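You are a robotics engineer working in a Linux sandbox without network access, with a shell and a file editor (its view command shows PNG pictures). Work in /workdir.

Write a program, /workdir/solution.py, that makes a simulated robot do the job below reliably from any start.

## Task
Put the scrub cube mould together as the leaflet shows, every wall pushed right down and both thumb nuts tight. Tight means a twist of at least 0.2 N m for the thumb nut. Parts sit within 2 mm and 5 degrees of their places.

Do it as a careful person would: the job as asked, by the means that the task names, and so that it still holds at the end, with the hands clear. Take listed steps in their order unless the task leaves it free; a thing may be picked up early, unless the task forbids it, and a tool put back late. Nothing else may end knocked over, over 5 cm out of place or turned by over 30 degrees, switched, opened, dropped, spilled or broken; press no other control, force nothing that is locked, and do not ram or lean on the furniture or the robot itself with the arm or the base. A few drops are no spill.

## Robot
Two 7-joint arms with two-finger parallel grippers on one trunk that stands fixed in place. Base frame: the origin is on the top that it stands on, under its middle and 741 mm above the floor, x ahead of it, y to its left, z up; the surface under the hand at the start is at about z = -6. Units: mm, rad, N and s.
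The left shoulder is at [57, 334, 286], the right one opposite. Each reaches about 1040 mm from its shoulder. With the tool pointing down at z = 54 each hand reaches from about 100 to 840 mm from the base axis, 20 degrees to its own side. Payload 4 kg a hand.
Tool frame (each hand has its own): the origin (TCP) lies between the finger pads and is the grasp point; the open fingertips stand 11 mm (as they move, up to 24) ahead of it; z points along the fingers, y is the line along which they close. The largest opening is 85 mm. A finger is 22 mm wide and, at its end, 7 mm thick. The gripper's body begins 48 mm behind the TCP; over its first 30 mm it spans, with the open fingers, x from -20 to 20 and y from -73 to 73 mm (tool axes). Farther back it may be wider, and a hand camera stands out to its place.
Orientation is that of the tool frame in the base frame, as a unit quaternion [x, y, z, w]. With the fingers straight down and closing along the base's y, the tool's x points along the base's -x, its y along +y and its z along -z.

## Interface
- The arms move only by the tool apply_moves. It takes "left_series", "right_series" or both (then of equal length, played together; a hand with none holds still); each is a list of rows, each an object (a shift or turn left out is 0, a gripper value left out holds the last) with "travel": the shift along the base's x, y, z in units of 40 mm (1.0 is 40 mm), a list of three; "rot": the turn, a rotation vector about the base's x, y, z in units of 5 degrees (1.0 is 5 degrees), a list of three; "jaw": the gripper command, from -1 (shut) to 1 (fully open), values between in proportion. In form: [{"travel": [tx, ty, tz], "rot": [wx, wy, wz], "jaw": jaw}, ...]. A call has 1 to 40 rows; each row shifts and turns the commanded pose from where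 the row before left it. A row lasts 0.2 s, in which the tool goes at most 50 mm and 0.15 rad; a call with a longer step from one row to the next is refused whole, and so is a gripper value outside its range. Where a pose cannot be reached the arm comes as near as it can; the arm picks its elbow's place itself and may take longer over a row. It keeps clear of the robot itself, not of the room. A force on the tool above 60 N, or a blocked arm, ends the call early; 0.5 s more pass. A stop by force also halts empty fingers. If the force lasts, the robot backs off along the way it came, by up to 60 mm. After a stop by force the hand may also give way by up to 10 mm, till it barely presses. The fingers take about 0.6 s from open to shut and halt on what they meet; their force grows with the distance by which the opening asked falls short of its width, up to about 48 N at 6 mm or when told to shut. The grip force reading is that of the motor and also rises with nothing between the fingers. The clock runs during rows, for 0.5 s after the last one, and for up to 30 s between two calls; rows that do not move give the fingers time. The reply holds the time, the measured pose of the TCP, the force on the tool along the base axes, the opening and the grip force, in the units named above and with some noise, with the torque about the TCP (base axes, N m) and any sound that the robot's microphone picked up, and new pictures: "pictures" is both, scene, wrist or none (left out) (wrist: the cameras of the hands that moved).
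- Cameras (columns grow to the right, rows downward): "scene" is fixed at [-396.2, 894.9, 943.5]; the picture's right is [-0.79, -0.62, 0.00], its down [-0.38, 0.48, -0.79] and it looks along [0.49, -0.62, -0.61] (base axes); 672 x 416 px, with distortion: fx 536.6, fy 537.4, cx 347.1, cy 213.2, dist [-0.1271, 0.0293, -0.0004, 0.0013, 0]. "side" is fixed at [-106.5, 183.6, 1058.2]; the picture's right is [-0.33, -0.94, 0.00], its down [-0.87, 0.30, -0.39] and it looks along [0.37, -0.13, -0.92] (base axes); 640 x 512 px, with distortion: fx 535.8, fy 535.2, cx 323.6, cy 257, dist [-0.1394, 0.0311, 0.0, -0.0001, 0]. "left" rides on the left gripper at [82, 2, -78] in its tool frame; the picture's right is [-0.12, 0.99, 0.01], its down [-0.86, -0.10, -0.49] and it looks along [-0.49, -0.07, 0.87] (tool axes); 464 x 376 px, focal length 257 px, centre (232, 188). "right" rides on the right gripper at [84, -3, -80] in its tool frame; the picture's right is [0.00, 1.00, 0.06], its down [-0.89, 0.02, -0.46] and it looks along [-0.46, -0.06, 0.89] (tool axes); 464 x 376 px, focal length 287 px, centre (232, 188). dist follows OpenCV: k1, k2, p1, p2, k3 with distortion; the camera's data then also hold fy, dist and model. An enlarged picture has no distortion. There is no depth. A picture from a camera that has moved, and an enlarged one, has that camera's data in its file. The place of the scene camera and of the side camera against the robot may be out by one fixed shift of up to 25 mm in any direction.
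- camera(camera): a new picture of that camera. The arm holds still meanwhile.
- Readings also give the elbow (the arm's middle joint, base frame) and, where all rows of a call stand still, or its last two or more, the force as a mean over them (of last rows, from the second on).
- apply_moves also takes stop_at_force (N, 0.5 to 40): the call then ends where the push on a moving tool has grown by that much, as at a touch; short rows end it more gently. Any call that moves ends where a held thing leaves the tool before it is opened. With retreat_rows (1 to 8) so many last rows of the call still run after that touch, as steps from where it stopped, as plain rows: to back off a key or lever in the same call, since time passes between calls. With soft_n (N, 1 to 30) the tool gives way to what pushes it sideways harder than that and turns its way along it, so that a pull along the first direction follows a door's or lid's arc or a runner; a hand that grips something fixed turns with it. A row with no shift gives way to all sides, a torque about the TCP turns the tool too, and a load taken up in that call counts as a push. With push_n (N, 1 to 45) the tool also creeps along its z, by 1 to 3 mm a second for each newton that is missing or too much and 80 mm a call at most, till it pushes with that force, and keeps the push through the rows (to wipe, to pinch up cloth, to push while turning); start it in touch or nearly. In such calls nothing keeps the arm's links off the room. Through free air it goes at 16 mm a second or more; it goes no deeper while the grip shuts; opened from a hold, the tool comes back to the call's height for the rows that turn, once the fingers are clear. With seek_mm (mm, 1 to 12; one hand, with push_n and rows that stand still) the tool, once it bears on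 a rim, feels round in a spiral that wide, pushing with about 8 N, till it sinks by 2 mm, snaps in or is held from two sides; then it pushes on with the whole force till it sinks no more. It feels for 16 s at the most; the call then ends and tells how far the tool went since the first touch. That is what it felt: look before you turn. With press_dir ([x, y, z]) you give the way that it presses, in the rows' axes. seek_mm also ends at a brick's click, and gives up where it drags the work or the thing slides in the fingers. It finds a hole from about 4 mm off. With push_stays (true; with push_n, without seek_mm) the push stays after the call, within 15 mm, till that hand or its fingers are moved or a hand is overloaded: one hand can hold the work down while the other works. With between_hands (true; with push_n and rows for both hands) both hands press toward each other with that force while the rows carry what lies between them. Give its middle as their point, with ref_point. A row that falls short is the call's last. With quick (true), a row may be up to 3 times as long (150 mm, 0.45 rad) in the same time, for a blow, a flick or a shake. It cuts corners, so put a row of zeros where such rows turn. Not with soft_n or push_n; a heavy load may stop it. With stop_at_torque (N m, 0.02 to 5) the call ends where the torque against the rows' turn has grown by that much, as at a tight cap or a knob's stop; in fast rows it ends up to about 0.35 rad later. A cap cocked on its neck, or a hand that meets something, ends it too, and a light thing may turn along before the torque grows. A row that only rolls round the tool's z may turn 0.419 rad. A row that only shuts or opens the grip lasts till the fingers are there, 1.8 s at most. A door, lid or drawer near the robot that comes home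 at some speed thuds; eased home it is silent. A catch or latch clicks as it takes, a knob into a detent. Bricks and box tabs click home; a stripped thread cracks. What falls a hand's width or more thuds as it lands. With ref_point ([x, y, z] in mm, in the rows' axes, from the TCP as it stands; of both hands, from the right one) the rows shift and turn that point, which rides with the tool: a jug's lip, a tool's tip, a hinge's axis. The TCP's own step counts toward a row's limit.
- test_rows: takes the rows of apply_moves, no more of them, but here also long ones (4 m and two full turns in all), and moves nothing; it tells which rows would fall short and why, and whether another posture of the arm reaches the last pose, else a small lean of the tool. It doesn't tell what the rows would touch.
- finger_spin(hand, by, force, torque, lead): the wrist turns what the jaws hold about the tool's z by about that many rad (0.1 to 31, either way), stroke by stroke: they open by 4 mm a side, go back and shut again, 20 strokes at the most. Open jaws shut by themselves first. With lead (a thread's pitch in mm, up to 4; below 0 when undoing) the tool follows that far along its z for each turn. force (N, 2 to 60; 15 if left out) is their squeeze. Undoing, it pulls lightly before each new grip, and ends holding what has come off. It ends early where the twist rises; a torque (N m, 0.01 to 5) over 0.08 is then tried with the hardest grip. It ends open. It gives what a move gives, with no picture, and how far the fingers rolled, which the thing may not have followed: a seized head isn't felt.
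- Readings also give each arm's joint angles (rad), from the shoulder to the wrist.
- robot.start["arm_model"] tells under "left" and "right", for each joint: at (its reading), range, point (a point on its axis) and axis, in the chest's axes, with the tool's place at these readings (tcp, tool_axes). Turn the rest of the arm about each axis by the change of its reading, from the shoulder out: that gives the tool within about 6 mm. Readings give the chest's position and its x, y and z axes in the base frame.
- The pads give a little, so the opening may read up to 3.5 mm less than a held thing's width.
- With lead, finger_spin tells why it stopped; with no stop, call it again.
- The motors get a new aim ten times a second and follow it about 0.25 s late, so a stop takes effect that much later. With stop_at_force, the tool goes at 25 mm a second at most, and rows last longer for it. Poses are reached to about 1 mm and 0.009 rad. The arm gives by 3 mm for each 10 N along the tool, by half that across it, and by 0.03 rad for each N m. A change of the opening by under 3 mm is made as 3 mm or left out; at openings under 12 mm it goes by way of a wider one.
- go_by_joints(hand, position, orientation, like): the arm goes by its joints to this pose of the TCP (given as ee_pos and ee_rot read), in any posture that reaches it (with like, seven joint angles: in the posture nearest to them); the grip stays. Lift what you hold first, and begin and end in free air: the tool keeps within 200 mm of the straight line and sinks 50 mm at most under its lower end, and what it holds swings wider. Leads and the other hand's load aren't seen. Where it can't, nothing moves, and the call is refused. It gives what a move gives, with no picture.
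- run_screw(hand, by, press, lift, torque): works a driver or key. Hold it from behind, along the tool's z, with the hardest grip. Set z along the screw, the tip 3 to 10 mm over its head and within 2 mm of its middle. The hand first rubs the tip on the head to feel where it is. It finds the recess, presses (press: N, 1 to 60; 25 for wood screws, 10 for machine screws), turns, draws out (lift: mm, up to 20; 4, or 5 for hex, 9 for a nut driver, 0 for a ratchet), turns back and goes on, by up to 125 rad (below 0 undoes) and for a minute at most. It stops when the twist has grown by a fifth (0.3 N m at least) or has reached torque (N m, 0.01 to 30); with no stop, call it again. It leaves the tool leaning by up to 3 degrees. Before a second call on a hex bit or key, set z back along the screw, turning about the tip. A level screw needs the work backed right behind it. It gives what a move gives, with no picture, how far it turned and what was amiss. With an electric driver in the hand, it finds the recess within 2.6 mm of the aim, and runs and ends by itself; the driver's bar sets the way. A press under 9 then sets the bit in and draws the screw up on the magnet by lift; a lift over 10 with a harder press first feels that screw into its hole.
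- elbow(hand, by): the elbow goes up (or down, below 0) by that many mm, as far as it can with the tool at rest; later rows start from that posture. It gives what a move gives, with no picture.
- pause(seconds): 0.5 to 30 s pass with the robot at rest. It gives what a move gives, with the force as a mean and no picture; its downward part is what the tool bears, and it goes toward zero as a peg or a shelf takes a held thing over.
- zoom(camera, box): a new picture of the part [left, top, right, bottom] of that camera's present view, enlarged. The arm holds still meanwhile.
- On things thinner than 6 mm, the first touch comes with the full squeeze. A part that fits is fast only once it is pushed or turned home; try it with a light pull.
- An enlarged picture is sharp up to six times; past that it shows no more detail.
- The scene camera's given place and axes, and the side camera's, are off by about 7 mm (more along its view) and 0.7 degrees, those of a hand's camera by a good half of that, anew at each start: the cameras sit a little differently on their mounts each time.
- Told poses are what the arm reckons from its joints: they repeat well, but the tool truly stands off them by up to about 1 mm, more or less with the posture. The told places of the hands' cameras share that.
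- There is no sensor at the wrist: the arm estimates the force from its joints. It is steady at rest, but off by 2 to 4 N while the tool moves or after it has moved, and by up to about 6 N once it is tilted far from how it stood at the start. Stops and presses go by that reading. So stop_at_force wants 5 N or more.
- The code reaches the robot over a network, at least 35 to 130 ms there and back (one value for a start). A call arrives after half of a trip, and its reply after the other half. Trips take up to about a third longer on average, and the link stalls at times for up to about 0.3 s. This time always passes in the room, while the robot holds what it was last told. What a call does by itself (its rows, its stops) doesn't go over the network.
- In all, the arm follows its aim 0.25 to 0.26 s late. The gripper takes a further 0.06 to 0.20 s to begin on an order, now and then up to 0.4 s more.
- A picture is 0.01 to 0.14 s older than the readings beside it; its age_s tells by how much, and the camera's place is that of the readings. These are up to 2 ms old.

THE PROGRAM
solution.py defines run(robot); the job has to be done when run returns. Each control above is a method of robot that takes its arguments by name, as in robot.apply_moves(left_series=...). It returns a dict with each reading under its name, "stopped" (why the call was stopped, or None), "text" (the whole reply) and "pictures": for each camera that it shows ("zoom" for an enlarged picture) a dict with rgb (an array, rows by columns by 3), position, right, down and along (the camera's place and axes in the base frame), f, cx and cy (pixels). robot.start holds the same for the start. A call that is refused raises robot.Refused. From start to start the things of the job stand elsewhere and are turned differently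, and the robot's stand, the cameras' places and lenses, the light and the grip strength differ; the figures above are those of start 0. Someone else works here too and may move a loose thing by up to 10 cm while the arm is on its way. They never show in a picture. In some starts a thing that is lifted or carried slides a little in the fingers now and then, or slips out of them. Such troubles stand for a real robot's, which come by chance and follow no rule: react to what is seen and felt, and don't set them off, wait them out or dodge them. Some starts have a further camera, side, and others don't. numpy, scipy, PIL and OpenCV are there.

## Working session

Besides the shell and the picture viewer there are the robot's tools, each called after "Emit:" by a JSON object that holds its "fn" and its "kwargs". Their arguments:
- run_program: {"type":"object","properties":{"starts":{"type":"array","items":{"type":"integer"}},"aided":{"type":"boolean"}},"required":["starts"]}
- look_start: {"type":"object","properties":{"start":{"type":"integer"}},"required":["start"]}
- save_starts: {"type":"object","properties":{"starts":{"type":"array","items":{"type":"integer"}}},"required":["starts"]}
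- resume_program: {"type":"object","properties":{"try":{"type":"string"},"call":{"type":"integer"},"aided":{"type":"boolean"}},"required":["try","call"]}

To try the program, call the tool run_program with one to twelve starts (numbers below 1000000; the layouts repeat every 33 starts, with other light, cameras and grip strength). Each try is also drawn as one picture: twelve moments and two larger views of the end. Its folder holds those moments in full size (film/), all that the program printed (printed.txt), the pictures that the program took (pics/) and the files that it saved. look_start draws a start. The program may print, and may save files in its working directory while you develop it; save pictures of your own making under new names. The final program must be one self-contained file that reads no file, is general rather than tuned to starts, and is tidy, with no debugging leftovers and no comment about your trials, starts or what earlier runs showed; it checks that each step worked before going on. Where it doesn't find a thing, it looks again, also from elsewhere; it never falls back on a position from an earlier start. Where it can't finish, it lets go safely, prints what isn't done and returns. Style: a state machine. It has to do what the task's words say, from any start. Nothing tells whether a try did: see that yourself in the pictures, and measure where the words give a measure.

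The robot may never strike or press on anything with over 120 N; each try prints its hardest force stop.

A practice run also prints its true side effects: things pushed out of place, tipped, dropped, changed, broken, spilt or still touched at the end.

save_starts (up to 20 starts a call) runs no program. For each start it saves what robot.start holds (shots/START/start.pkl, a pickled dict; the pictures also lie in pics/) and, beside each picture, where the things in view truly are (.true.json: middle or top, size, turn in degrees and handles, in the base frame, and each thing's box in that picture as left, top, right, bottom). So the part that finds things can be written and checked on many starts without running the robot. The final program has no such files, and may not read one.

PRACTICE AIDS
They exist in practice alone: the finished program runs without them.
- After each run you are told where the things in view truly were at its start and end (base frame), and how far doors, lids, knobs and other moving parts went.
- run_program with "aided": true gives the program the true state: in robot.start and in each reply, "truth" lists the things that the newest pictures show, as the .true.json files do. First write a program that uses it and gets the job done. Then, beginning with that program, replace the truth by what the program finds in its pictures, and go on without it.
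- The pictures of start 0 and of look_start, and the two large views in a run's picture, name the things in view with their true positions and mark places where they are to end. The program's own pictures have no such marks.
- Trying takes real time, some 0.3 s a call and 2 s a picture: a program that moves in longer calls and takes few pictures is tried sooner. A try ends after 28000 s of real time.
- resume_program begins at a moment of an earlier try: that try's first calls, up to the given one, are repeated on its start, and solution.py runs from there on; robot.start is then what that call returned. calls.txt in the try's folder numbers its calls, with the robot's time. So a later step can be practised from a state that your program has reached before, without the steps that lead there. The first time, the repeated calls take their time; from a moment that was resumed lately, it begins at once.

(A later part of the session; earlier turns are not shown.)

Emit:
{"fn": "run_program", "kwargs": {"starts": [400,405,410,415,420,425,430,435,440,445,450,455]}}

```text
start 400: the program ran to its end; ended at 1552 s after 707 calls; force stops 0; side effects: none; picture: runs/037_start400/film.png
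truly, at the start (base frame, mm): mould base middle [211.0, 68.0, 36.0], turned 98.0 degrees; side wall middle [277.0, 408.0, 31.0], turned 99.0 degrees; long divider middle [230.0, 401.0, 31.0], turned 99.0 degrees; side wall middle [324.0, 416.0, 31.0], turned 99.0 degrees; cross divider middle [254.0, -136.0, 35.0], turned -173.0 degrees; cross divider middle [259.0, -184.0, 35.0], turned -173.0 degrees; cross divider middle [265.0, -231.0, 35.0], turned -173.0 degrees; end wall middle [272.0, -296.0, 27.0], turned -173.0 degrees; end wall middle [330.0, -346.0, 16.0], turned 63.0 degrees; thumb nut middle [168.0, 439.0, 14.0], turned -161.0 degrees; thumb nut middle [196.0, 359.0, 14.0], turned 162.0 degrees; mould leaflet middle [582.0, -12.0, 130.0], turned -85.0 degrees; divider board middle [267.0, -252.0, 18.0], turned -83.0 degrees; wall board middle [246.0, 403.0, 6.0], turned -81.0 degrees
truly, at the end (base frame, mm): mould base middle [211.0, 68.0, 36.0], turned 98.0 degrees; side wall middle [172.0, 62.0, 35.0], turned -82.0 degrees; long divider middle [211.0, 68.0, 35.0], turned 98.0 degrees; side wall middle [250.0, 73.0, 35.0], turned 98.0 degrees; cross divider middle [211.0, 68.0, 48.0], turned -172.0 degrees; cross divider middle [216.0, 33.0, 48.0], turned -172.0 degrees; cross divider middle [207.0, 103.0, 48.0], turned -172.0 degrees; end wall middle [223.0, -22.0, 39.0], turned -172.0 degrees; end wall middle [199.0, 157.0, 39.0], turned 8.0 degrees; thumb nut middle [225.0, -30.0, 69.0], turned 115.0 degrees; thumb nut middle [198.0, 167.0, 69.0], turned -143.0 degrees; washcloth middle [249.0, 637.0, 15.0], its own corners [[147.0, 631.0, 0.0], [245.0, 580.0, 0.0], [407.0, 694.0, 0.0], [190.0, 730.0, 2.0]], 38% lying open; wall board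 middle [246.0, 403.0, 6.0], turned -81.0 degrees; divider board middle [267.0, -252.0, 18.0], turned -83.0 degrees
pick: the end wall is not where it was
carry: the right arm was stopped: stopped (right hand): the held thing left the tool; the commanded pose is now the measured one
The mould is put together and both nuts are tight.

start 405: the program ran to its end; ended at 1282 s after 605 calls; force stops 0; side effects: none; picture: runs/037_start405/film.png
truly, at the start (base frame, mm): mould base middle [218.0, -14.0, 28.0], turned -80.0 degrees; side wall middle [299.0, 327.0, 23.0], turned 94.0 degrees; long divider middle [240.0, 344.0, 23.0], turned 95.0 degrees; side wall middle [343.0, 331.0, 23.0], turned 94.0 degrees; cross divider middle [284.0, -198.0, 27.0], turned -176.0 degrees; cross divider middle [283.0, -273.0, 27.0], turned -175.0 degrees; cross divider middle [286.0, -304.0, 27.0], turned -174.0 degrees; end wall middle [293.0, -365.0, 19.0], turned -174.0 degrees; end wall middle [371.0, -441.0, 1.0], turned -152.0 degrees; thumb nut middle [165.0, 349.0, 3.0], turned -96.0 degrees; thumb nut middle [185.0, 205.0, -1.0], turned -144.0 degrees; divider board middle [288.0, -323.0, 11.0], turned -84.0 degrees; mould leaflet middle [611.0, -57.0, 124.0], turned -93.0 degrees; wall board middle [269.0, 325.0, 0.0], turned -86.0 degrees
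truly, at the end (base frame, mm): mould base middle [219.0, -15.0, 28.0], turned -80.0 degrees; side wall middle [183.0, -21.0, 27.0], turned -80.0 degrees; long divider middle [219.0, -15.0, 27.0], turned 100.0 degrees; side wall middle [255.0, -9.0, 27.0], turned 100.0 degrees; cross divider middle [219.0, -15.0, 39.0], turned -170.0 degrees; cross divider middle [214.0, 17.0, 39.0], turned -170.0 degrees; cross divider middle [225.0, -47.0, 39.0], turned -170.0 degrees; end wall middle [234.0, -99.0, 31.0], turned -170.0 degrees; end wall middle [205.0, 68.0, 31.0], turned 10.0 degrees; thumb nut middle [203.0, 77.0, 59.0], turned -180.0 degrees; thumb nut middle [235.0, -107.0, 59.0], turned -155.0 degrees; washcloth middle [282.0, 558.0, 10.0], its own corners [[179.0, 556.0, -6.0], [276.0, 501.0, -6.0], [442.0, 609.0, -6.0], [226.0, 653.0, -3.0]], 38% lying open; wall board middle [269.0, 325.0, 0.0], turned -86.0 degrees; divider board middle [288.0, -322.0, 11.0], turned -84.0 degrees
The mould is put together and both nuts are tight.

start 410: the program ran to its end; ended at 1600 s after 717 calls; force stops 0; side effects: none; picture: runs/037_start410/film.png
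truly, at the start (base frame, mm): mould base middle [236.0, 41.0, 33.0], turned 116.0 degrees; side wall middle [292.0, 367.0, 28.0], turned 86.0 degrees; long divider middle [246.0, 386.0, 28.0], turned 85.0 degrees; side wall middle [354.0, 357.0, 28.0], turned 86.0 degrees; cross divider middle [281.0, -146.0, 32.0], turned -175.0 degrees; cross divider middle [294.0, -177.0, 32.0], turned -174.0 degrees; cross divider middle [290.0, -236.0, 32.0], turned -175.0 degrees; end wall middle [296.0, -298.0, 24.0], turned -175.0 degrees; end wall middle [320.0, -421.0, 17.0], turned 24.0 degrees; thumb nut middle [200.0, 420.0, 12.0], turned 79.0 degrees; thumb nut middle [231.0, 288.0, 12.0], turned 85.0 degrees; mould leaflet middle [524.0, 8.0, 129.0], turned -102.0 degrees; divider board middle [292.0, -256.0, 16.0], turned -85.0 degrees; wall board middle [279.0, 363.0, 5.0], turned -94.0 degrees; lilac sampler box left back ear middle [474.0, 234.0, 663.0], turned to 0.0 degrees (shut 90.0, open 0.0)
truly, at the end (base frame, mm): mould base middle [237.0, 41.0, 33.0], turned 116.0 degrees; side wall middle [204.0, 24.0, 33.0], turned 116.0 degrees; long divider middle [237.0, 41.0, 32.0], turned 116.0 degrees; side wall middle [271.0, 56.0, 33.0], turned 116.0 degrees; cross divider middle [223.0, 70.0, 44.0], turned -154.0 degrees; cross divider middle [237.0, 40.0, 44.0], turned -154.0 degrees; cross divider middle [252.0, 11.0, 44.0], turned -154.0 degrees; end wall middle [274.0, -37.0, 36.0], turned -154.0 degrees; end wall middle [200.0, 117.0, 36.0], turned 26.0 degrees; thumb nut middle [196.0, 125.0, 64.0], turned 121.0 degrees; thumb nut middle [278.0, -44.0, 64.0], turned -71.0 degrees; washcloth middle [262.0, 620.0, 15.0], its own corners [[160.0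, 617.0, -1.0], [257.0, 563.0, -1.0], [422.0, 673.0, -1.0], [205.0, 715.0, 2.0]], 38% lying open; wall board middle [279.0, 363.0, 5.0], turned -94.0 degrees; divider board middle [292.0, -256.0, 16.0], turned -85.0 degrees
truly, parts that move: lilac sampler box left back ear turns from 90 (shut) to 0 (open) degrees: 0 at the start, 0 to 0 on the way, 0 at the end; lilac sampler box left side turns from 90 (shut) to 0 (open) degrees: 0 at the start, 0 to 0 on the way, 0 at the end
pick: the left arm was stopped: stopped in row 3 (left hand): the held thing left the tool; the commanded pose is now the measured one
pick: the left arm was stopped: stopped in row 4 (left hand): the held thing left the tool; the commanded pose is now the measured one
The mould is put together and both nuts are tight.

start 415: the program ran to its end; ended at 1382 s after 634 calls; force stops 0; side effects: none; picture: runs/037_start415/film.png
truly, at the start (base frame, mm): mould base middle [190.0, 62.0, 31.0], turned 7.0 degrees; side wall middle [281.0, 409.0, 26.0], turned 90.0 degrees; long divider middle [233.0, 409.0, 26.0], turned 90.0 degrees; side wall middle [328.0, 409.0, 26.0], turned 90.0 degrees; cross divider middle [218.0, -110.0, 30.0], turned -171.0 degrees; cross divider middle [222.0, -175.0, 30.0], turned -178.0 degrees; cross divider middle [232.0, -204.0, 30.0], turned -171.0 degrees; end wall middle [243.0, -269.0, 22.0], turned -171.0 degrees; end wall middle [187.0, -349.0, 7.0], turned -91.0 degrees; thumb nut middle [199.0, 422.0, 9.0], turned -99.0 degrees; thumb nut middle [199.0, 372.0, 9.0], turned 46.0 degrees; mould leaflet middle [517.0, 50.0, 125.0], turned -84.0 degrees; wall board middle [249.0, 409.0, 2.0], turned -90.0 degrees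; divider board middle [236.0, -225.0, 13.0], turned -81.0 degrees; lilac sampler box left front ear middle [469.0, 86.0, 659.0], turned to -0.0 degrees (shut 90.0, open 0.0); lilac sampler box inner wall middle [566.0, 37.0, 659.0], turned to 0.0 degrees (shut 90.0, open 0.0)
truly, at the end (base frame, mm): mould base middle [189.0, 64.0, 31.0], turned 6.0 degrees; side wall middle [185.0, 103.0, 30.0], turned 6.0 degrees; long divider middle [190.0, 64.0, 30.0], turned -174.0 degrees; side wall middle [194.0, 25.0, 30.0], turned 6.0 degrees; cross divider middle [190.0, 64.0, 43.0], turned -84.0 degrees; cross divider middle [155.0, 60.0, 43.0], turned 96.0 degrees; cross divider middle [224.0, 68.0, 43.0], turned -84.0 degrees; end wall middle [100.0, 54.0, 34.0], turned 96.0 degrees; end wall middle [279.0, 74.0, 34.0], turned -84.0 degrees; thumb nut middle [91.0, 53.0, 64.0], turned 132.0 degrees; thumb nut middle [288.0, 75.0, 64.0], turned -45.0 degrees; washcloth middle [303.0, 661.0, 11.0], its own corners [[201.0, 669.0, -5.0], [292.0, 605.0, -5.0], [468.0, 696.0, -5.0], [257.0, 761.0, -3.0]], 38% lying open; wall board middle [249.0, 409.0, 2.0], turned -90.0 degrees; divider board middle [236.0, -225.0, 13.0], turned -81.0 degrees
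truly, parts that move: lilac sampler box left front ear turns from 90 (shut) to 0 (open) degrees: -0 at the start, -0 to -0 on the way, -0 at the end; lilac sampler box inner wall turns from 90 (shut) to 0 (open) degrees: 0 at the start, 0 to 0 on the way, 0 at the end; lilac sampler box left side turns from 90 (shut) to 0 (open) degrees: 0 at the start, 0 to 0 on the way, 0 at the end; lilac sampler box left back ear turns from 90 (shut) to 0 (open) degrees: 0 at the start, 0 to 0 on the way, 0 at the end
The mould is put together and both nuts are tight.

start 420: the simulator could not run this start; take another

start 425: the program ran to its end; ended at 1684 s after 762 calls; force stops 0; side effects: none; picture: runs/037_start425/film.png
truly, at the start (base frame, mm): mould base middle [220.0, 28.0, 31.0], turned 83.0 degrees; side wall middle [386.0, 365.0, 26.0], turned 89.0 degrees; long divider middle [358.0, 368.0, 26.0], turned 88.0 degrees; side wall middle [429.0, 365.0, 26.0], turned 89.0 degrees; cross divider middle [246.0, -199.0, 30.0], turned 165.0 degrees; cross divider middle [226.0, -254.0, 30.0], turned 168.0 degrees; cross divider middle [214.0, -295.0, 30.0], turned 166.0 degrees; end wall middle [210.0, -338.0, 22.0], turned 165.0 degrees; end wall middle [189.0, -411.0, 22.0], turned 165.0 degrees; thumb nut middle [226.0, 394.0, 4.0], turned -6.0 degrees; thumb nut middle [252.0, 252.0, 4.0], turned 153.0 degrees; mould leaflet middle [563.0, -67.0, 129.0], turned -111.0 degrees; wall board middle [358.0, 366.0, 5.0], turned -91.0 degrees; divider board middle [219.0, -300.0, 15.0], turned -105.0 degrees
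truly, at the end (base frame, mm): mould base middle [221.0, 26.0, 31.0], turned 84.0 degrees; side wall middle [186.0, 29.0, 30.0], turned 84.0 degrees; long divider middle [221.0, 25.0, 30.0], turned 84.0 degrees; side wall middle [256.0, 22.0, 30.0], turned 84.0 degrees; cross divider middle [224.0, 57.0, 41.0], turned 174.0 degrees; cross divider middle [218.0, -5.0, 41.0], turned 174.0 degrees; cross divider middle [221.0, 26.0, 41.0], turned 174.0 degrees; end wall middle [213.0, -55.0, 34.0], turned 174.0 degrees; end wall middle [229.0, 105.0, 34.0], turned -6.0 degrees; thumb nut middle [231.0, 114.0, 60.0], turned -67.0 degrees; thumb nut middle [212.0, -62.0, 60.0], turned 95.0 degrees; washcloth middle [378.0, 570.0, 14.0], its own corners [[278.0, 588.0, -1.0], [361.0, 516.0, -1.0], [546.0, 589.0, -1.0], [343.0, 675.0, 1.0]], 38% lying open; wall board middle [358.0, 366.0, 5.0], turned -91.0 degrees; divider board middle [219.0, -300.0, 15.0], turned -105.0 degrees
tighten: the nut is not tight yet
The mould is put together and both nuts are tight.

start 430: the program ran to its end; ended at 1321 s after 674 calls; force stops 0; side effects: none; picture: runs/037_start430/film.png
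truly, at the start (base frame, mm): mould base middle [229.0, 63.0, 29.0], turned 132.0 degrees; side wall middle [317.0, 402.0, 24.0], turned 85.0 degrees; long divider middle [289.0, 407.0, 24.0], turned 90.0 degrees; side wall middle [362.0, 398.0, 24.0], turned 85.0 degrees; cross divider middle [250.0, -147.0, 28.0], turned -168.0 degrees; cross divider middle [250.0, -192.0, 28.0], turned -168.0 degrees; cross divider middle [261.0, -222.0, 28.0], turned -167.0 degrees; end wall middle [275.0, -283.0, 20.0], turned -167.0 degrees; end wall middle [289.0, -360.0, 20.0], turned 13.0 degrees; thumb nut middle [198.0, 440.0, 8.0], turned -154.0 degrees; thumb nut middle [193.0, 359.0, 8.0], turned -160.0 degrees; mould leaflet middle [549.0, -27.0, 124.0], turned -104.0 degrees; divider board middle [266.0, -242.0, 12.0], turned -77.0 degrees; wall board middle [287.0, 405.0, 1.0], turned -95.0 degrees
truly, at the end (base frame, mm): mould base middle [228.0, 62.0, 29.0], turned 132.0 degrees; side wall middle [201.0, 37.0, 28.0], turned -48.0 degrees; long divider middle [228.0, 62.0, 28.0], turned -48.0 degrees; side wall middle [256.0, 87.0, 28.0], turned -48.0 degrees; cross divider middle [251.0, 37.0, 40.0], turned -138.0 degrees; cross divider middle [229.0, 62.0, 40.0], turned -138.0 degrees; cross divider middle [206.0, 87.0, 40.0], turned -138.0 degrees; end wall middle [287.0, -1.0, 32.0], turned -137.0 degrees; end wall middle [171.0, 126.0, 32.0], turned 42.0 degrees; thumb nut middle [164.0, 133.0, 60.0], turned -79.0 degrees; thumb nut middle [292.0, -8.0, 60.0], turned 63.0 degrees; washcloth middle [308.0, 634.0, 10.0], its own corners [[206.0, 637.0, -5.0], [299.0, 578.0, -5.0], [471.0, 676.0, -5.0], [258.0, 732.0, -3.0]], 38% lying open; wall board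 middle [287.0, 405.0, 1.0], turned -95.0 degrees; divider board middle [265.0, -241.0, 12.0], turned -77.0 degrees
The mould is put together and both nuts are tight.

start 435: the program ran to its end; ended at 1457 s after 646 calls; force stops 0; side effects: none; picture: runs/037_start435/film.png
truly, at the start (base frame, mm): mould base middle [254.0, -96.0, 36.0], turned 132.0 degrees; side wall middle [268.0, 242.0, 31.0], turned 91.0 degrees; long divider middle [224.0, 242.0, 31.0], turned 91.0 degrees; side wall middle [312.0, 242.0, 31.0], turned 91.0 degrees; cross divider middle [201.0, -303.0, 35.0], turned -157.0 degrees; cross divider middle [219.0, -344.0, 35.0], turned -157.0 degrees; cross divider middle [236.0, -384.0, 35.0], turned -157.0 degrees; end wall middle [249.0, -424.0, 26.0], turned -151.0 degrees; end wall middle [156.0, -525.0, 5.0], turned 61.0 degrees; thumb nut middle [156.0, 308.0, 16.0], turned -116.0 degrees; thumb nut middle [217.0, 149.0, 16.0], turned 10.0 degrees; mould leaflet middle [544.0, -188.0, 133.0], turned -79.0 degrees; divider board middle [244.0, -402.0, 20.0], turned -67.0 degrees; wall board middle [238.0, 242.0, 9.0], turned -89.0 degrees
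truly, at the end (base frame, mm): mould base middle [253.0, -95.0, 36.0], turned 133.0 degrees; side wall middle [227.0, -120.0, 35.0], turned 133.0 degrees; long divider middle [254.0, -95.0, 35.0], turned 133.0 degrees; side wall middle [281.0, -71.0, 35.0], turned -47.0 degrees; cross divider middle [254.0, -95.0, 47.0], turned -137.0 degrees; cross divider middle [232.0, -71.0, 47.0], turned -137.0 degrees; cross divider middle [276.0, -119.0, 47.0], turned -137.0 degrees; end wall middle [311.0, -157.0, 39.0], turned -138.0 degrees; end wall middle [197.0, -34.0, 39.0], turned 43.0 degrees; thumb nut middle [191.0, -27.0, 67.0], turned 2.0 degrees; thumb nut middle [316.0, -163.0, 67.0], turned 94.0 degrees; washcloth middle [263.0, 476.0, 18.0], its own corners [[160.0, 478.0, 3.0], [254.0, 420.0, 3.0], [425.0, 520.0, 3.0], [212.0, 574.0, 5.0]], 38% lying open; divider board middle [244.0, -402.0, 20.0], turned -67.0 degrees; jar lid middle [-42.0, 854.0, 219.0], turned 0.0 degrees; scrub jar middle [-42.0, 854.0, 194.0], turned 0.0 degrees; wall board middle [238.0, 242.0, 9.0], turned -89.0 degrees
The mould is put together and both nuts are tight.

start 440: the program ran to its end; ended at 1310 s after 592 calls; force stops 0; side effects: none; picture: runs/037_start440/film.png
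truly, at the start (base frame, mm): mould base middle [174.0, 34.0, 29.0], turned 59.0 degrees; side wall middle [328.0, 367.0, 24.0], turned 77.0 degrees; long divider middle [300.0, 362.0, 24.0], turned 81.0 degrees; side wall middle [372.0, 357.0, 24.0], turned 77.0 degrees; cross divider middle [216.0, -140.0, 28.0], turned 174.0 degrees; cross divider middle [211.0, -185.0, 28.0], turned 174.0 degrees; cross divider middle [207.0, -230.0, 28.0], turned 174.0 degrees; end wall middle [201.0, -292.0, 20.0], turned 174.0 degrees; end wall middle [175.0, -368.0, 20.0], turned -55.0 degrees; thumb nut middle [220.0, 426.0, 8.0], turned 89.0 degrees; thumb nut middle [233.0, 325.0, 8.0], turned -53.0 degrees; mould leaflet middle [518.0, -88.0, 124.0], turned -79.0 degrees; wall board middle [298.0, 374.0, 1.0], turned -103.0 degrees; divider board middle [205.0, -250.0, 12.0], turned -96.0 degrees; lilac sampler box left front ear middle [461.0, 30.0, 658.0], turned to -0.0 degrees (shut 90.0, open 0.0); washcloth middle [344.0, 616.0, 10.0], its own corners [[243.0, 632.0, -5.0], [328.0, 561.0, -5.0], [511.0, 637.0, -5.0], [306.0, 720.0, -3.0]], 38% lying open
truly, at the end (base frame, mm): mould base middle [174.0, 35.0, 29.0], turned 60.0 degrees; side wall middle [142.0, 53.0, 28.0], turned 60.0 degrees; long divider middle [174.0, 34.0, 28.0], turned 60.0 degrees; side wall middle [206.0, 16.0, 28.0], turned 60.0 degrees; cross divider middle [174.0, 34.0, 40.0], turned 150.0 degrees; cross divider middle [157.0, 6.0, 40.0], turned 150.0 degrees; cross divider middle [191.0, 63.0, 40.0], turned 150.0 degrees; end wall middle [131.0, -40.0, 32.0], turned 150.0 degrees; end wall middle [217.0, 108.0, 32.0], turned -30.0 degrees; thumb nut middle [221.0, 116.0,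 60.0], turned 11.0 degrees; thumb nut middle [126.0, -47.0, 60.0], turned -32.0 degrees; washcloth middle [344.0, 616.0, 10.0], its own corners [[243.0, 632.0, -5.0], [328.0, 561.0, -5.0], [511.0, 637.0, -5.0], [306.0, 720.0, -3.0]], 38% lying open; wall board middle [300.0, 373.0, 1.0], turned -103.0 degrees; divider board middle [204.0, -248.0, 12.0], turned -96.0 degrees
truly, parts that move: lilac sampler box left front ear turns from 90 (shut) to 0 (open) degrees: -0 at the start, -0 to -0 on the way, -0 at the end; lilac sampler box left side turns from 90 (shut) to 0 (open) degrees: 0 at the start, 0 to 0 on the way, 0 at the end; lilac sampler box left back ear turns from 90 (shut) to 0 (open) degrees: 0 at the start, 0 to 0 on the way, 0 at the end
The mould is put together and both nuts are tight.

start 445: the program ran to its end; ended at 1469 s after 652 calls; force stops 0; side effects: none; picture: runs/037_start445/film.png
truly, at the start (base frame, mm): mould base middle [195.0, 49.0, 28.0], turned -97.0 degrees; side wall middle [263.0, 382.0, 24.0], turned 98.0 degrees; long divider middle [241.0, 372.0, 24.0], turned 100.0 degrees; side wall middle [327.0, 387.0, 24.0], turned 100.0 degrees; cross divider middle [208.0, -154.0, 27.0], turned -172.0 degrees; cross divider middle [214.0, -197.0, 27.0], turned -172.0 degrees; cross divider middle [220.0, -241.0, 27.0], turned -172.0 degrees; end wall middle [228.0, -301.0, 20.0], turned -172.0 degrees; end wall middle [215.0, -393.0, 19.0], turned -24.0 degrees; thumb nut middle [163.0, 402.0, 8.0], turned 61.0 degrees; thumb nut middle [188.0, 300.0, 8.0], turned -9.0 degrees; mould leaflet middle [514.0, 27.0, 125.0], turned -82.0 degrees; wall board middle [255.0, 374.0, 1.0], turned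 -80.0 degrees; divider board middle [223.0, -260.0, 12.0], turned -82.0 degrees
truly, at the end (base frame, mm): mould base middle [197.0, 49.0, 28.0], turned -97.0 degrees; side wall middle [161.0, 52.0, 28.0], turned -97.0 degrees; long divider middle [197.0, 48.0, 27.0], turned 83.0 degrees; side wall middle [232.0, 44.0, 27.0], turned 83.0 degrees; cross divider middle [197.0, 48.0, 39.0], turned 173.0 degrees; cross divider middle [193.0, 16.0, 39.0], turned 173.0 degrees; cross divider middle [201.0, 80.0, 39.0], turned 174.0 degrees; end wall middle [187.0, -35.0, 31.0], turned 173.0 degrees; end wall middle [206.0, 131.0, 31.0], turned -7.0 degrees; thumb nut middle [208.0, 140.0, 58.0], turned -95.0 degrees; thumb nut middle [186.0, -43.0, 58.0], turned -144.0 degrees; washcloth middle [238.0, 620.0, 11.0], its own corners [[136.0, 617.0, -5.0], [232.0, 563.0, -5.0], [398.0, 671.0, -5.0], [182.0, 715.0, -2.0]], 38% lying open; wall board middle [255.0, 374.0, 1.0], turned -80.0 degrees; divider board middle [223.0, -259.0, 12.0], turned -82.0 degrees
pick: the fingers have not closed on the thumb nut
The mould is put together and both nuts are tight.

start 450: the program ran to its end; ended at 1178 s after 560 calls; force stops 0; side effects: none; picture: runs/037_start450/film.png
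truly, at the start (base frame, mm): mould base middle [250.0, -91.0, 30.0], turned -75.0 degrees; side wall middle [319.0, 278.0, 25.0], turned 87.0 degrees; long divider middle [277.0, 280.0, 25.0], turned 87.0 degrees; side wall middle [362.0, 276.0, 25.0], turned 87.0 degrees; cross divider middle [271.0, -277.0, 29.0], turned 172.0 degrees; cross divider middle [265.0, -312.0, 29.0], turned 171.0 degrees; cross divider middle [281.0, -338.0, 29.0], turned -178.0 degrees; end wall middle [282.0, -396.0, 21.0], turned -178.0 degrees; end wall middle [284.0, -458.0, 21.0], turned -178.0 degrees; thumb nut middle [214.0, 298.0, 10.0], turned 136.0 degrees; thumb nut middle [262.0, 198.0, 10.0], turned -60.0 degrees; mould leaflet middle [547.0, -184.0, 128.0], turned -100.0 degrees; divider board middle [281.0, -357.0, 14.0], turned -88.0 degrees; wall board middle [291.0, 279.0, 3.0], turned -93.0 degrees
truly, at the end (base frame, mm): mould base middle [251.0, -90.0, 30.0], turned -74.0 degrees; side wall middle [284.0, -80.0, 29.0], turned 106.0 degrees; long divider middle [251.0, -90.0, 29.0], turned 106.0 degrees; side wall middle [217.0, -100.0, 29.0], turned -74.0 degrees; cross divider middle [251.0, -90.0, 40.0], turned -164.0 degrees; cross divider middle [259.0, -120.0, 40.0], turned -164.0 degrees; cross divider middle [242.0, -60.0, 40.0], turned -164.0 degrees; end wall middle [229.0, -13.0, 32.0], turned 16.0 degrees; end wall middle [273.0, -167.0, 32.0], turned -164.0 degrees; thumb nut middle [275.0, -175.0, 59.0], turned 153.0 degrees; thumb nut middle [226.0, -5.0, 59.0], turned -133.0 degrees; washcloth middle [325.0, 521.0, 13.0], its own corners [[222.0, 527.0, -2.0], [314.0, 465.0, -2.0], [488.0, 560.0, -2.0], [277.0, 621.0, 0.0]], 38% lying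 open; divider board middle [281.0, -357.0, 14.0], turned -88.0 degrees; wall board middle [291.0, 279.0, 3.0], turned -93.0 degrees
The mould is put together and both nuts are tight.

start 455: the program ran to its end; ended at 2118 s after 1109 calls; force stops 0; side effects: none; picture: runs/037_start455/film.png
truly, at the start (base frame, mm): mould base middle [190.0, -67.0, 33.0], turned 24.0 degrees; side wall middle [289.0, 211.0, 29.0], turned 86.0 degrees; long divider middle [248.0, 214.0, 29.0], turned 86.0 degrees; side wall middle [331.0, 208.0, 29.0], turned 86.0 degrees; cross divider middle [173.0, -336.0, 32.0], turned -178.0 degrees; cross divider middle [187.0, -362.0, 32.0], turned 178.0 degrees; cross divider middle [186.0, -404.0, 32.0], turned 178.0 degrees; end wall middle [184.0, -461.0, 25.0], turned 178.0 degrees; end wall middle [153.0, -530.0, 12.0], turned -5.0 degrees; thumb nut middle [189.0, 255.0, 14.0], turned 83.0 degrees; thumb nut middle [155.0, 114.0, 6.0], turned 45.0 degrees; mould leaflet middle [540.0, -269.0, 132.0], turned -85.0 degrees; divider board middle [185.0, -422.0, 18.0], turned -92.0 degrees; lilac sampler box left side middle [446.0, -46.0, 665.0], turned to 0.0 degrees (shut 90.0, open 0.0); lilac sampler box left front ear middle [442.0, -132.0, 665.0], turned to -0.0 degrees (shut 90.0, open 0.0); lilac sampler box front wall middle [540.0, -134.0, 665.0], turned to -0.0 degrees (shut 90.0, open 0.0)
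truly, at the end (base frame, mm): mould base middle [179.0, -74.0, 33.0], turned 21.0 degrees; side wall middle [166.0, -42.0, 33.0], turned 21.0 degrees; long divider middle [179.0, -74.0, 32.0], turned -159.0 degrees; side wall middle [191.0, -106.0, 32.0], turned 21.0 degrees; cross divider middle [207.0, -63.0, 44.0], turned 111.0 degrees; cross divider middle [150.0, -85.0, 44.0], turned -69.0 degrees; cross divider middle [179.0, -74.0, 44.0], turned -69.0 degrees; end wall middle [105.0, -103.0, 36.0], turned 111.0 degrees; end wall middle [252.0, -45.0, 36.0], turned -69.0 degrees; thumb nut middle [98.0, -106.0, 62.0], turned 5.0 degrees; thumb nut middle [261.0, -43.0, 62.0], turned -156.0 degrees; washcloth middle [294.0, 448.0, 17.0], its own corners [[193.0, 459.0, 2.0], [281.0, 392.0, 2.0], [460.0, 478.0, 2.0], [251.0, 550.0, 4.0]], 38% lying open; divider board middle [185.0, -422.0, 18.0], turned -92.0 degrees; jar lid middle [22.0, 850.0, 218.0], turned -5.0 degrees; scrub jar middle [22.0, 850.0, 193.0], turned -5.0 degrees; jar lid middle [25.0, 937.0, 218.0], turned 2.0 degrees
truly, parts that move: lilac sampler box left side turns from 90 (shut) to 0 (open) degrees: 0 at the start, 0 to 0 on the way, 0 at the end; lilac sampler box left front ear turns from 90 (shut) to 0 (open) degrees: -0 at the start, -0 to -0 on the way, -0 at the end; lilac sampler box front wall turns from 90 (shut) to 0 (open) degrees: -0 at the start, -0 to -0 on the way, -0 at the end; lilac sampler box left back ear turns from 90 (shut) to 0 (open) degrees: 0 at the start, 0 to 0 on the way, 0 at the end; lilac sampler box left lid wing turns from 90 (shut) to 0 (open) degrees: 0 at the start, 0 to 0 on the way, 0 at the end
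tighten: the nut is not tight yet
steady: the left arm finds no free way
tighten: the nut is not tight yet
steady: the left arm finds no free way
tighten: the nut is not tight yet
steady: the left arm finds no free way
The mould is put together and both nuts are tight.
```

```bash
cd /workdir && md5sum solution.py dev/solution_037_clean.py && wc -l solution.py && ls runs | grep 037 && ls runs/037_start455 | head -20
```

```text
a8e30369dd07362a12710ab2ad117269  solution.py
a8e30369dd07362a12710ab2ad117269  dev/solution_037_clean.py
2106 solution.py
037_start400
037_start405
037_start410
037_start415
037_start425
037_start430
037_start435
037_start440
037_start445
037_start450
037_start455
calls.txt
film
film.png
pics
printed.txt
solution.py
```

View /workdir/runs/037_start455/film.png

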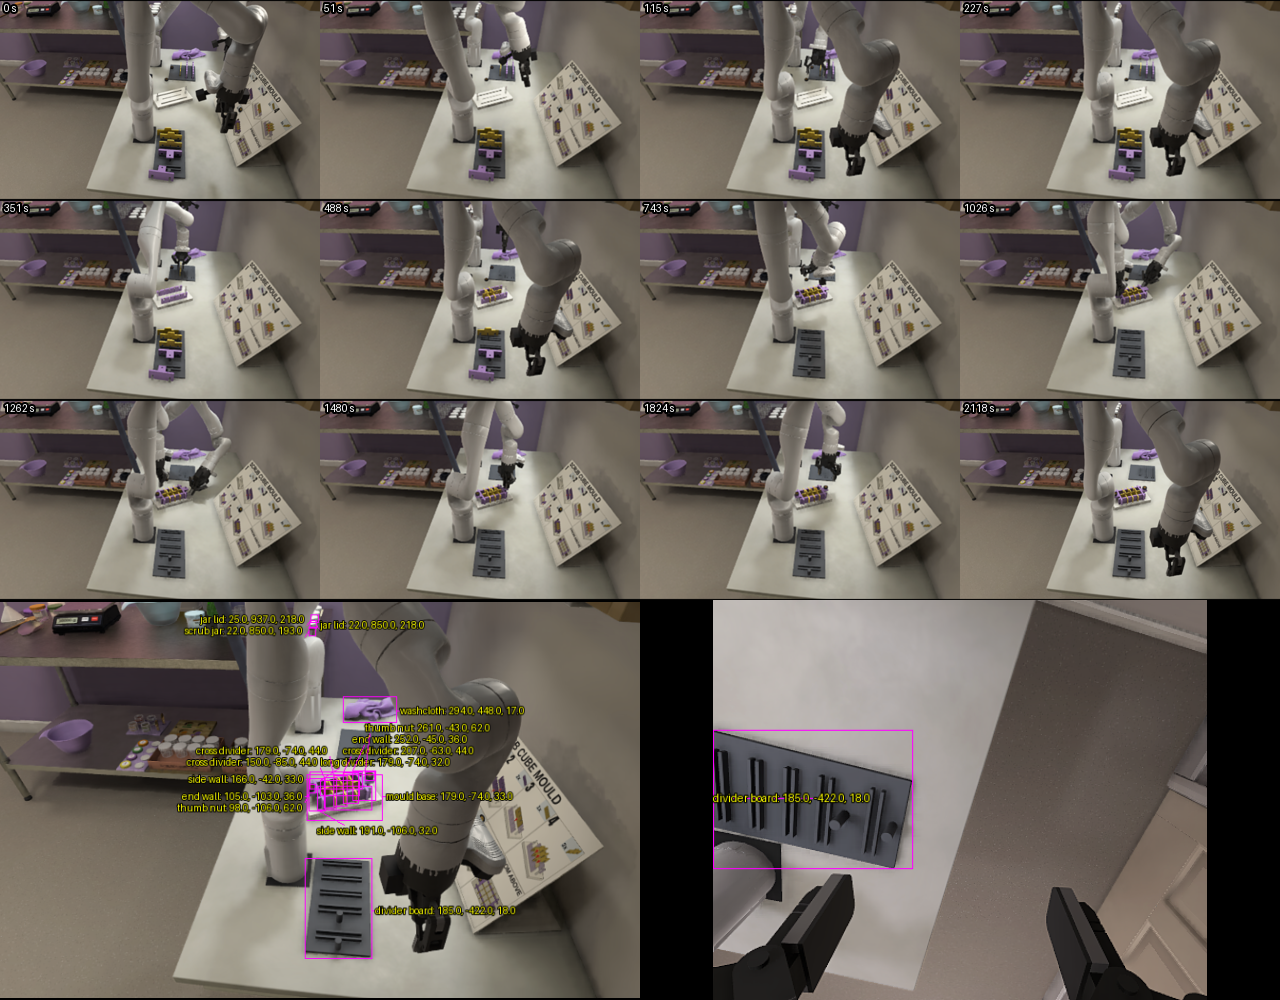

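View /workdir/runs/037_start410/film.png

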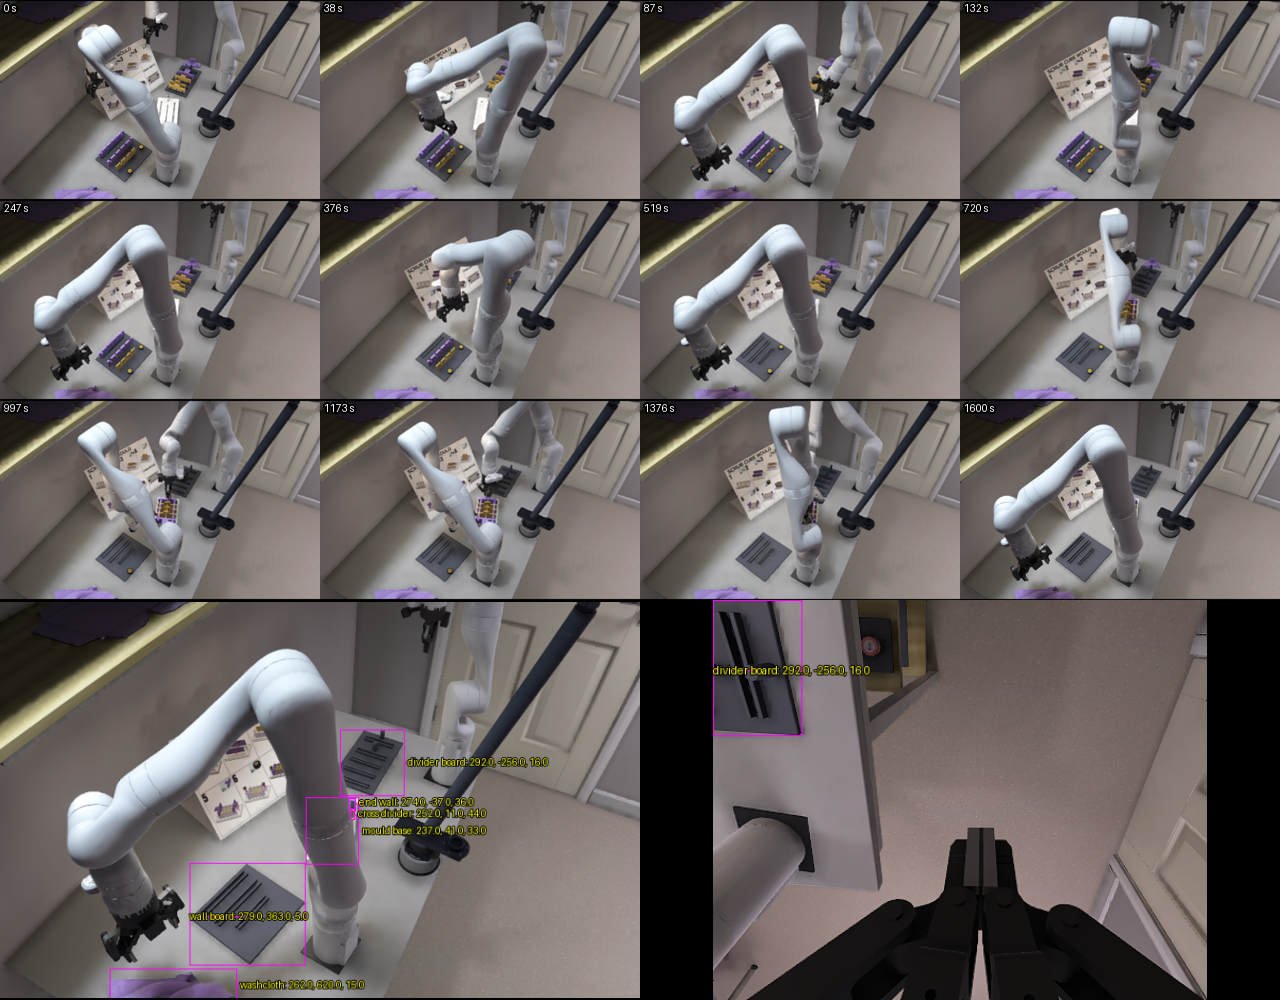

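```bash
cd /workdir && for d in runs/037_start*; do echo "== $d"; cat $d/printed.txt | tail -14; done; grep -n "def .*tight\|PROOF\|TIGHT" solution.py
```

```text
== runs/037_start400
pick: the end wall is not where it was
carry: the right arm was stopped: stopped (right hand): the held thing left the tool; the commanded pose is now the measured one
The mould is put together and both nuts are tight.
== runs/037_start405
The mould is put together and both nuts are tight.
== runs/037_start410
pick: the left arm was stopped: stopped in row 3 (left hand): the held thing left the tool; the commanded pose is now the measured one
pick: the left arm was stopped: stopped in row 4 (left hand): the held thing left the tool; the commanded pose is now the measured one
The mould is put together and both nuts are tight.
== runs/037_start415
The mould is put together and both nuts are tight.
== runs/037_start425
tighten: the nut is not tight yet
The mould is put together and both nuts are tight.
== runs/037_start430
The mould is put together and both nuts are tight.
== runs/037_start435
The mould is put together and both nuts are tight.
== runs/037_start440
The mould is put together and both nuts are tight.
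== runs/037_start445
pick: the fingers have not closed on the thumb nut
The mould is put together and both nuts are tight.
== runs/037_start450
The mould is put together and both nuts are tight.
== runs/037_start455
tighten: the nut is not tight yet
steady: the left arm finds no free way
tighten: the nut is not tight yet
steady: the left arm finds no free way
tighten: the nut is not tight yet
steady: the left arm finds no free way
The mould is put together and both nuts are tight.
1609:TIGHT, TIGHTEST = 0.2, 0.5                  # N m: the twist that is asked for, and the most that a nut is given
1615:                      "ALIGN INSERT REGRIP STEADY SCREW TIGHTEN CHECK RECOVER FINISH GIVE_UP DONE")
1683:        return TIGHT + 0.1 * 0.8 ** max(self.visits[State.SCREW] - 2, 0)
2023:            angle, stopped = self.twist(stroke, 6, self.proof if near else TIGHTEST)
2027:        return State.TIGHTEN
2029:    def tighten(self):
2033:            stops += self.twist(20, 1.5, TIGHTEST)[1]
```

```bash
cd /workdir && sed -n 1676,1686p solution.py && sed -n 1985,2106p solution.py && python -c "import ast;ast.parse(open('solution.py').read());print('parses')" && grep -n "open(\|imwrite\|np.load\|pickle\|truth" solution.py; for d in runs/037_start*; do md5sum $d/solution.py; done | cut -c1-32 | sort | uniq -c
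```

```text
    def height(self):
        """How high the part stands over its seat."""
        return self.part.frame[2, 3] - self.home[2, 3]

    @property
    def proof(self):
        """The twist that shows a nut to be tight. The allowance for noise shrinks where the fingers cannot reach it."""
        return TIGHT + 0.1 * 0.8 ** max(self.visits[State.SCREW] - 2, 0)

    def engaged(self, distance, angle):
        """Whether a nut that is so far from its seat (mm and degrees) stands on the thread."""
        helper.glide(self.prop @ shift(0, 0, -25))
        touched = helper.feel(self.prop, moved(self.prop, -2 * HOVER * Z), force=8)
        if not touched or gap(helper.tool, moved(self.prop, -HOVER * Z))[0] > 5:
            raise Trouble("the free hand has not come down on the mould")
        helper.play([STILL] * 5, push_n=20, press_dir=[0, 0, -1], push_stays=True)
        return State.SCREW

    def twist(self, stroke, rate, torque):
        """Takes the nut anew and turns it at `rate` degrees a row, bearing down on it.

        The stud guides the hand, so its place is not corrected sideways: that would drag the mould.
        Returns how far the wrist has gone, and whether a twist of `torque` has stopped it.
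        """
        arm = self.arm
        arm.set_jaws(self.grasp.width + 8)
        roll = heading(self.square[:3, 0]) - heading(arm.tool[:3, 0]) + stroke / 2
        start = pose(turn(rad(roll) * Z) @ arm.tool[:3, :3], (*arm.tool[:2, 3], self.square[2, 3]))
        arm.glide(start)
        arm.set_jaws(0)
        if abs(arm.opening - self.grasp.width) > 2.5:
            raise Trouble("the fingers have not closed on the nut")
        down, up = ({"travel": [0, 0, way * BEARING / 80]} for way in (-1, 1))
        rows = [down] * 2 + [{"rot": [0, 0, -rate / 5]}] * round(stroke / rate) + [up] * 2
        stopped = arm.play(rows, stop_at_torque=torque)
        return gap(start, arm.tool)[1], "torque" in (stopped or "")

    def dragged(self):
        """Whether the mould, where no hand holds it, is seen to have turned along with the nut."""
        mould, before = self.scene.mould, self.scene.mould.frame
        return self.prop is None and (self.scene.follow(mould, [self.arm.look()], []).share < 0.4
                                      or gap(before, mould.frame)[1] > 2)

    def screw(self):
        """Runs the nut down its thread, feeling for the end of it over the last turns."""
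        left, stops = 360 * self.height / PITCH, 0
        while left > -4 * 360 and stops < 2:
            near = left < 1.5 * 360
            stroke = STROKES[-1] if near and self.prop is None else self.stroke
            angle, stopped = self.twist(stroke, 6, self.proof if near else TIGHTEST)
            left, stops = left - max(angle, 20), stopped * (stops + 1)
            if near and self.dragged():
                break
        return State.TIGHTEN

    def tighten(self):
        """Twists the nut as tight as the fingers can without dragging the mould round, then measures the twist."""
        stops = 0
        for _ in range(7):
            stops += self.twist(20, 1.5, TIGHTEST)[1]
            if stops == 3 or self.dragged():
                break
        if stops < 3 and sum(self.twist(12, 1, self.proof)[1] for _ in range(4)) < 3:
            raise Trouble("the nut is not tight yet")
        self.part.frame = self.seat.part_in(self.scene.mould).frame
        return State.CHECK

    def release_and_look(self):
        """Lets go. Returns how far the part is seen to be from its seat (mm and degrees)."""
        part, mould, height = self.part, self.scene.mould, np.clip(self.height, 0, self.seat.entry)
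        self.arm.load = None
        self.withdraw(self.arm)
        self.withdraw(self.helper)
        part.frame = self.seat.part_in(mould, height).frame
        views = self.planner.views_of(self.arm, part.corners(), 240, 100, 2)
        self.scene.refind(mould, views, [part.boxes()])
        upright = self.seat.part_in(mould, height).frame
        leaning = [Thing(part.shape, upright @ spin(X, lean), part.size) for lean in (0, -7, 7)]
        shares = [fit(guess, views, Belief(guess, 3, 3), (5, 3, 2, 1), [mould.boxes()]).share for guess in leaning]
        share, part.frame = max(shares), leaning[np.argmax(shares)].frame
        return part.offset_from(self.home) if share > 0.5 else (np.inf, np.inf)

    def check(self):
        """Sees that the part sits right down by itself. A wall may lean in its groove until others cross it."""
        distance, angle = self.release_and_look()
        if distance > 4 or angle > 10 or self.height > 1.2:
            self.lead = None if self.on_stud else self.part.middle()
            raise Trouble(f"the {self.part.shape.kind} does not sit in its place")
        self.scene.fill(self.seats.pop(0))
        self.on_stud = False
        self.visits.clear()
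        return State.FIND if self.seats else State.FINISH

    # ---- endings

    def recover(self):
        """Gets the hands clear, and goes on from what they still hold."""
        self.link.call("pause", seconds=1.0)
        for arm in self.arms:
            if self.on_stud:
                arm.load = None
            elif arm.load and arm.opening < self.grasp.width / 2:
                arm.load, self.lead = None, np.r_[arm.tool[:2, 3], self.scene.table + 25]
            self.withdraw(arm)
        if not self.calibrated:
            return State.SURVEY
        if self.on_stud:
            return State.REGRIP
        if self.grasp and self.arm.load:
            self.grasp.troubles += 1
            return State.CARRY if self.grasp.troubles < 3 else State.LAY_DOWN
        return State.FIND if self.seats else State.FINISH

    def finish(self):
        for arm in (self.helper, self.arm):
            self.planner.park(arm)
        print("The mould is put together and both nuts are tight.")
        return State.DONE

    def give_up(self):
        """Says what is left, and sets down on free table what a hand still holds."""
        print("Not done:", ", ".join(seat.shape.kind for seat in self.seats) or "parking the hands")
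        for let_go in (self.lay_down, self.set_down):
            if self.grasp and self.arm.load:
                with suppress(Trouble):
                    let_go()
        for arm in self.arms:
            self.withdraw(arm)
        return State.DONE


def run(robot):
    Job(robot).run()
parses
     11 a8e30369dd07362a12710ab2ad117269
```

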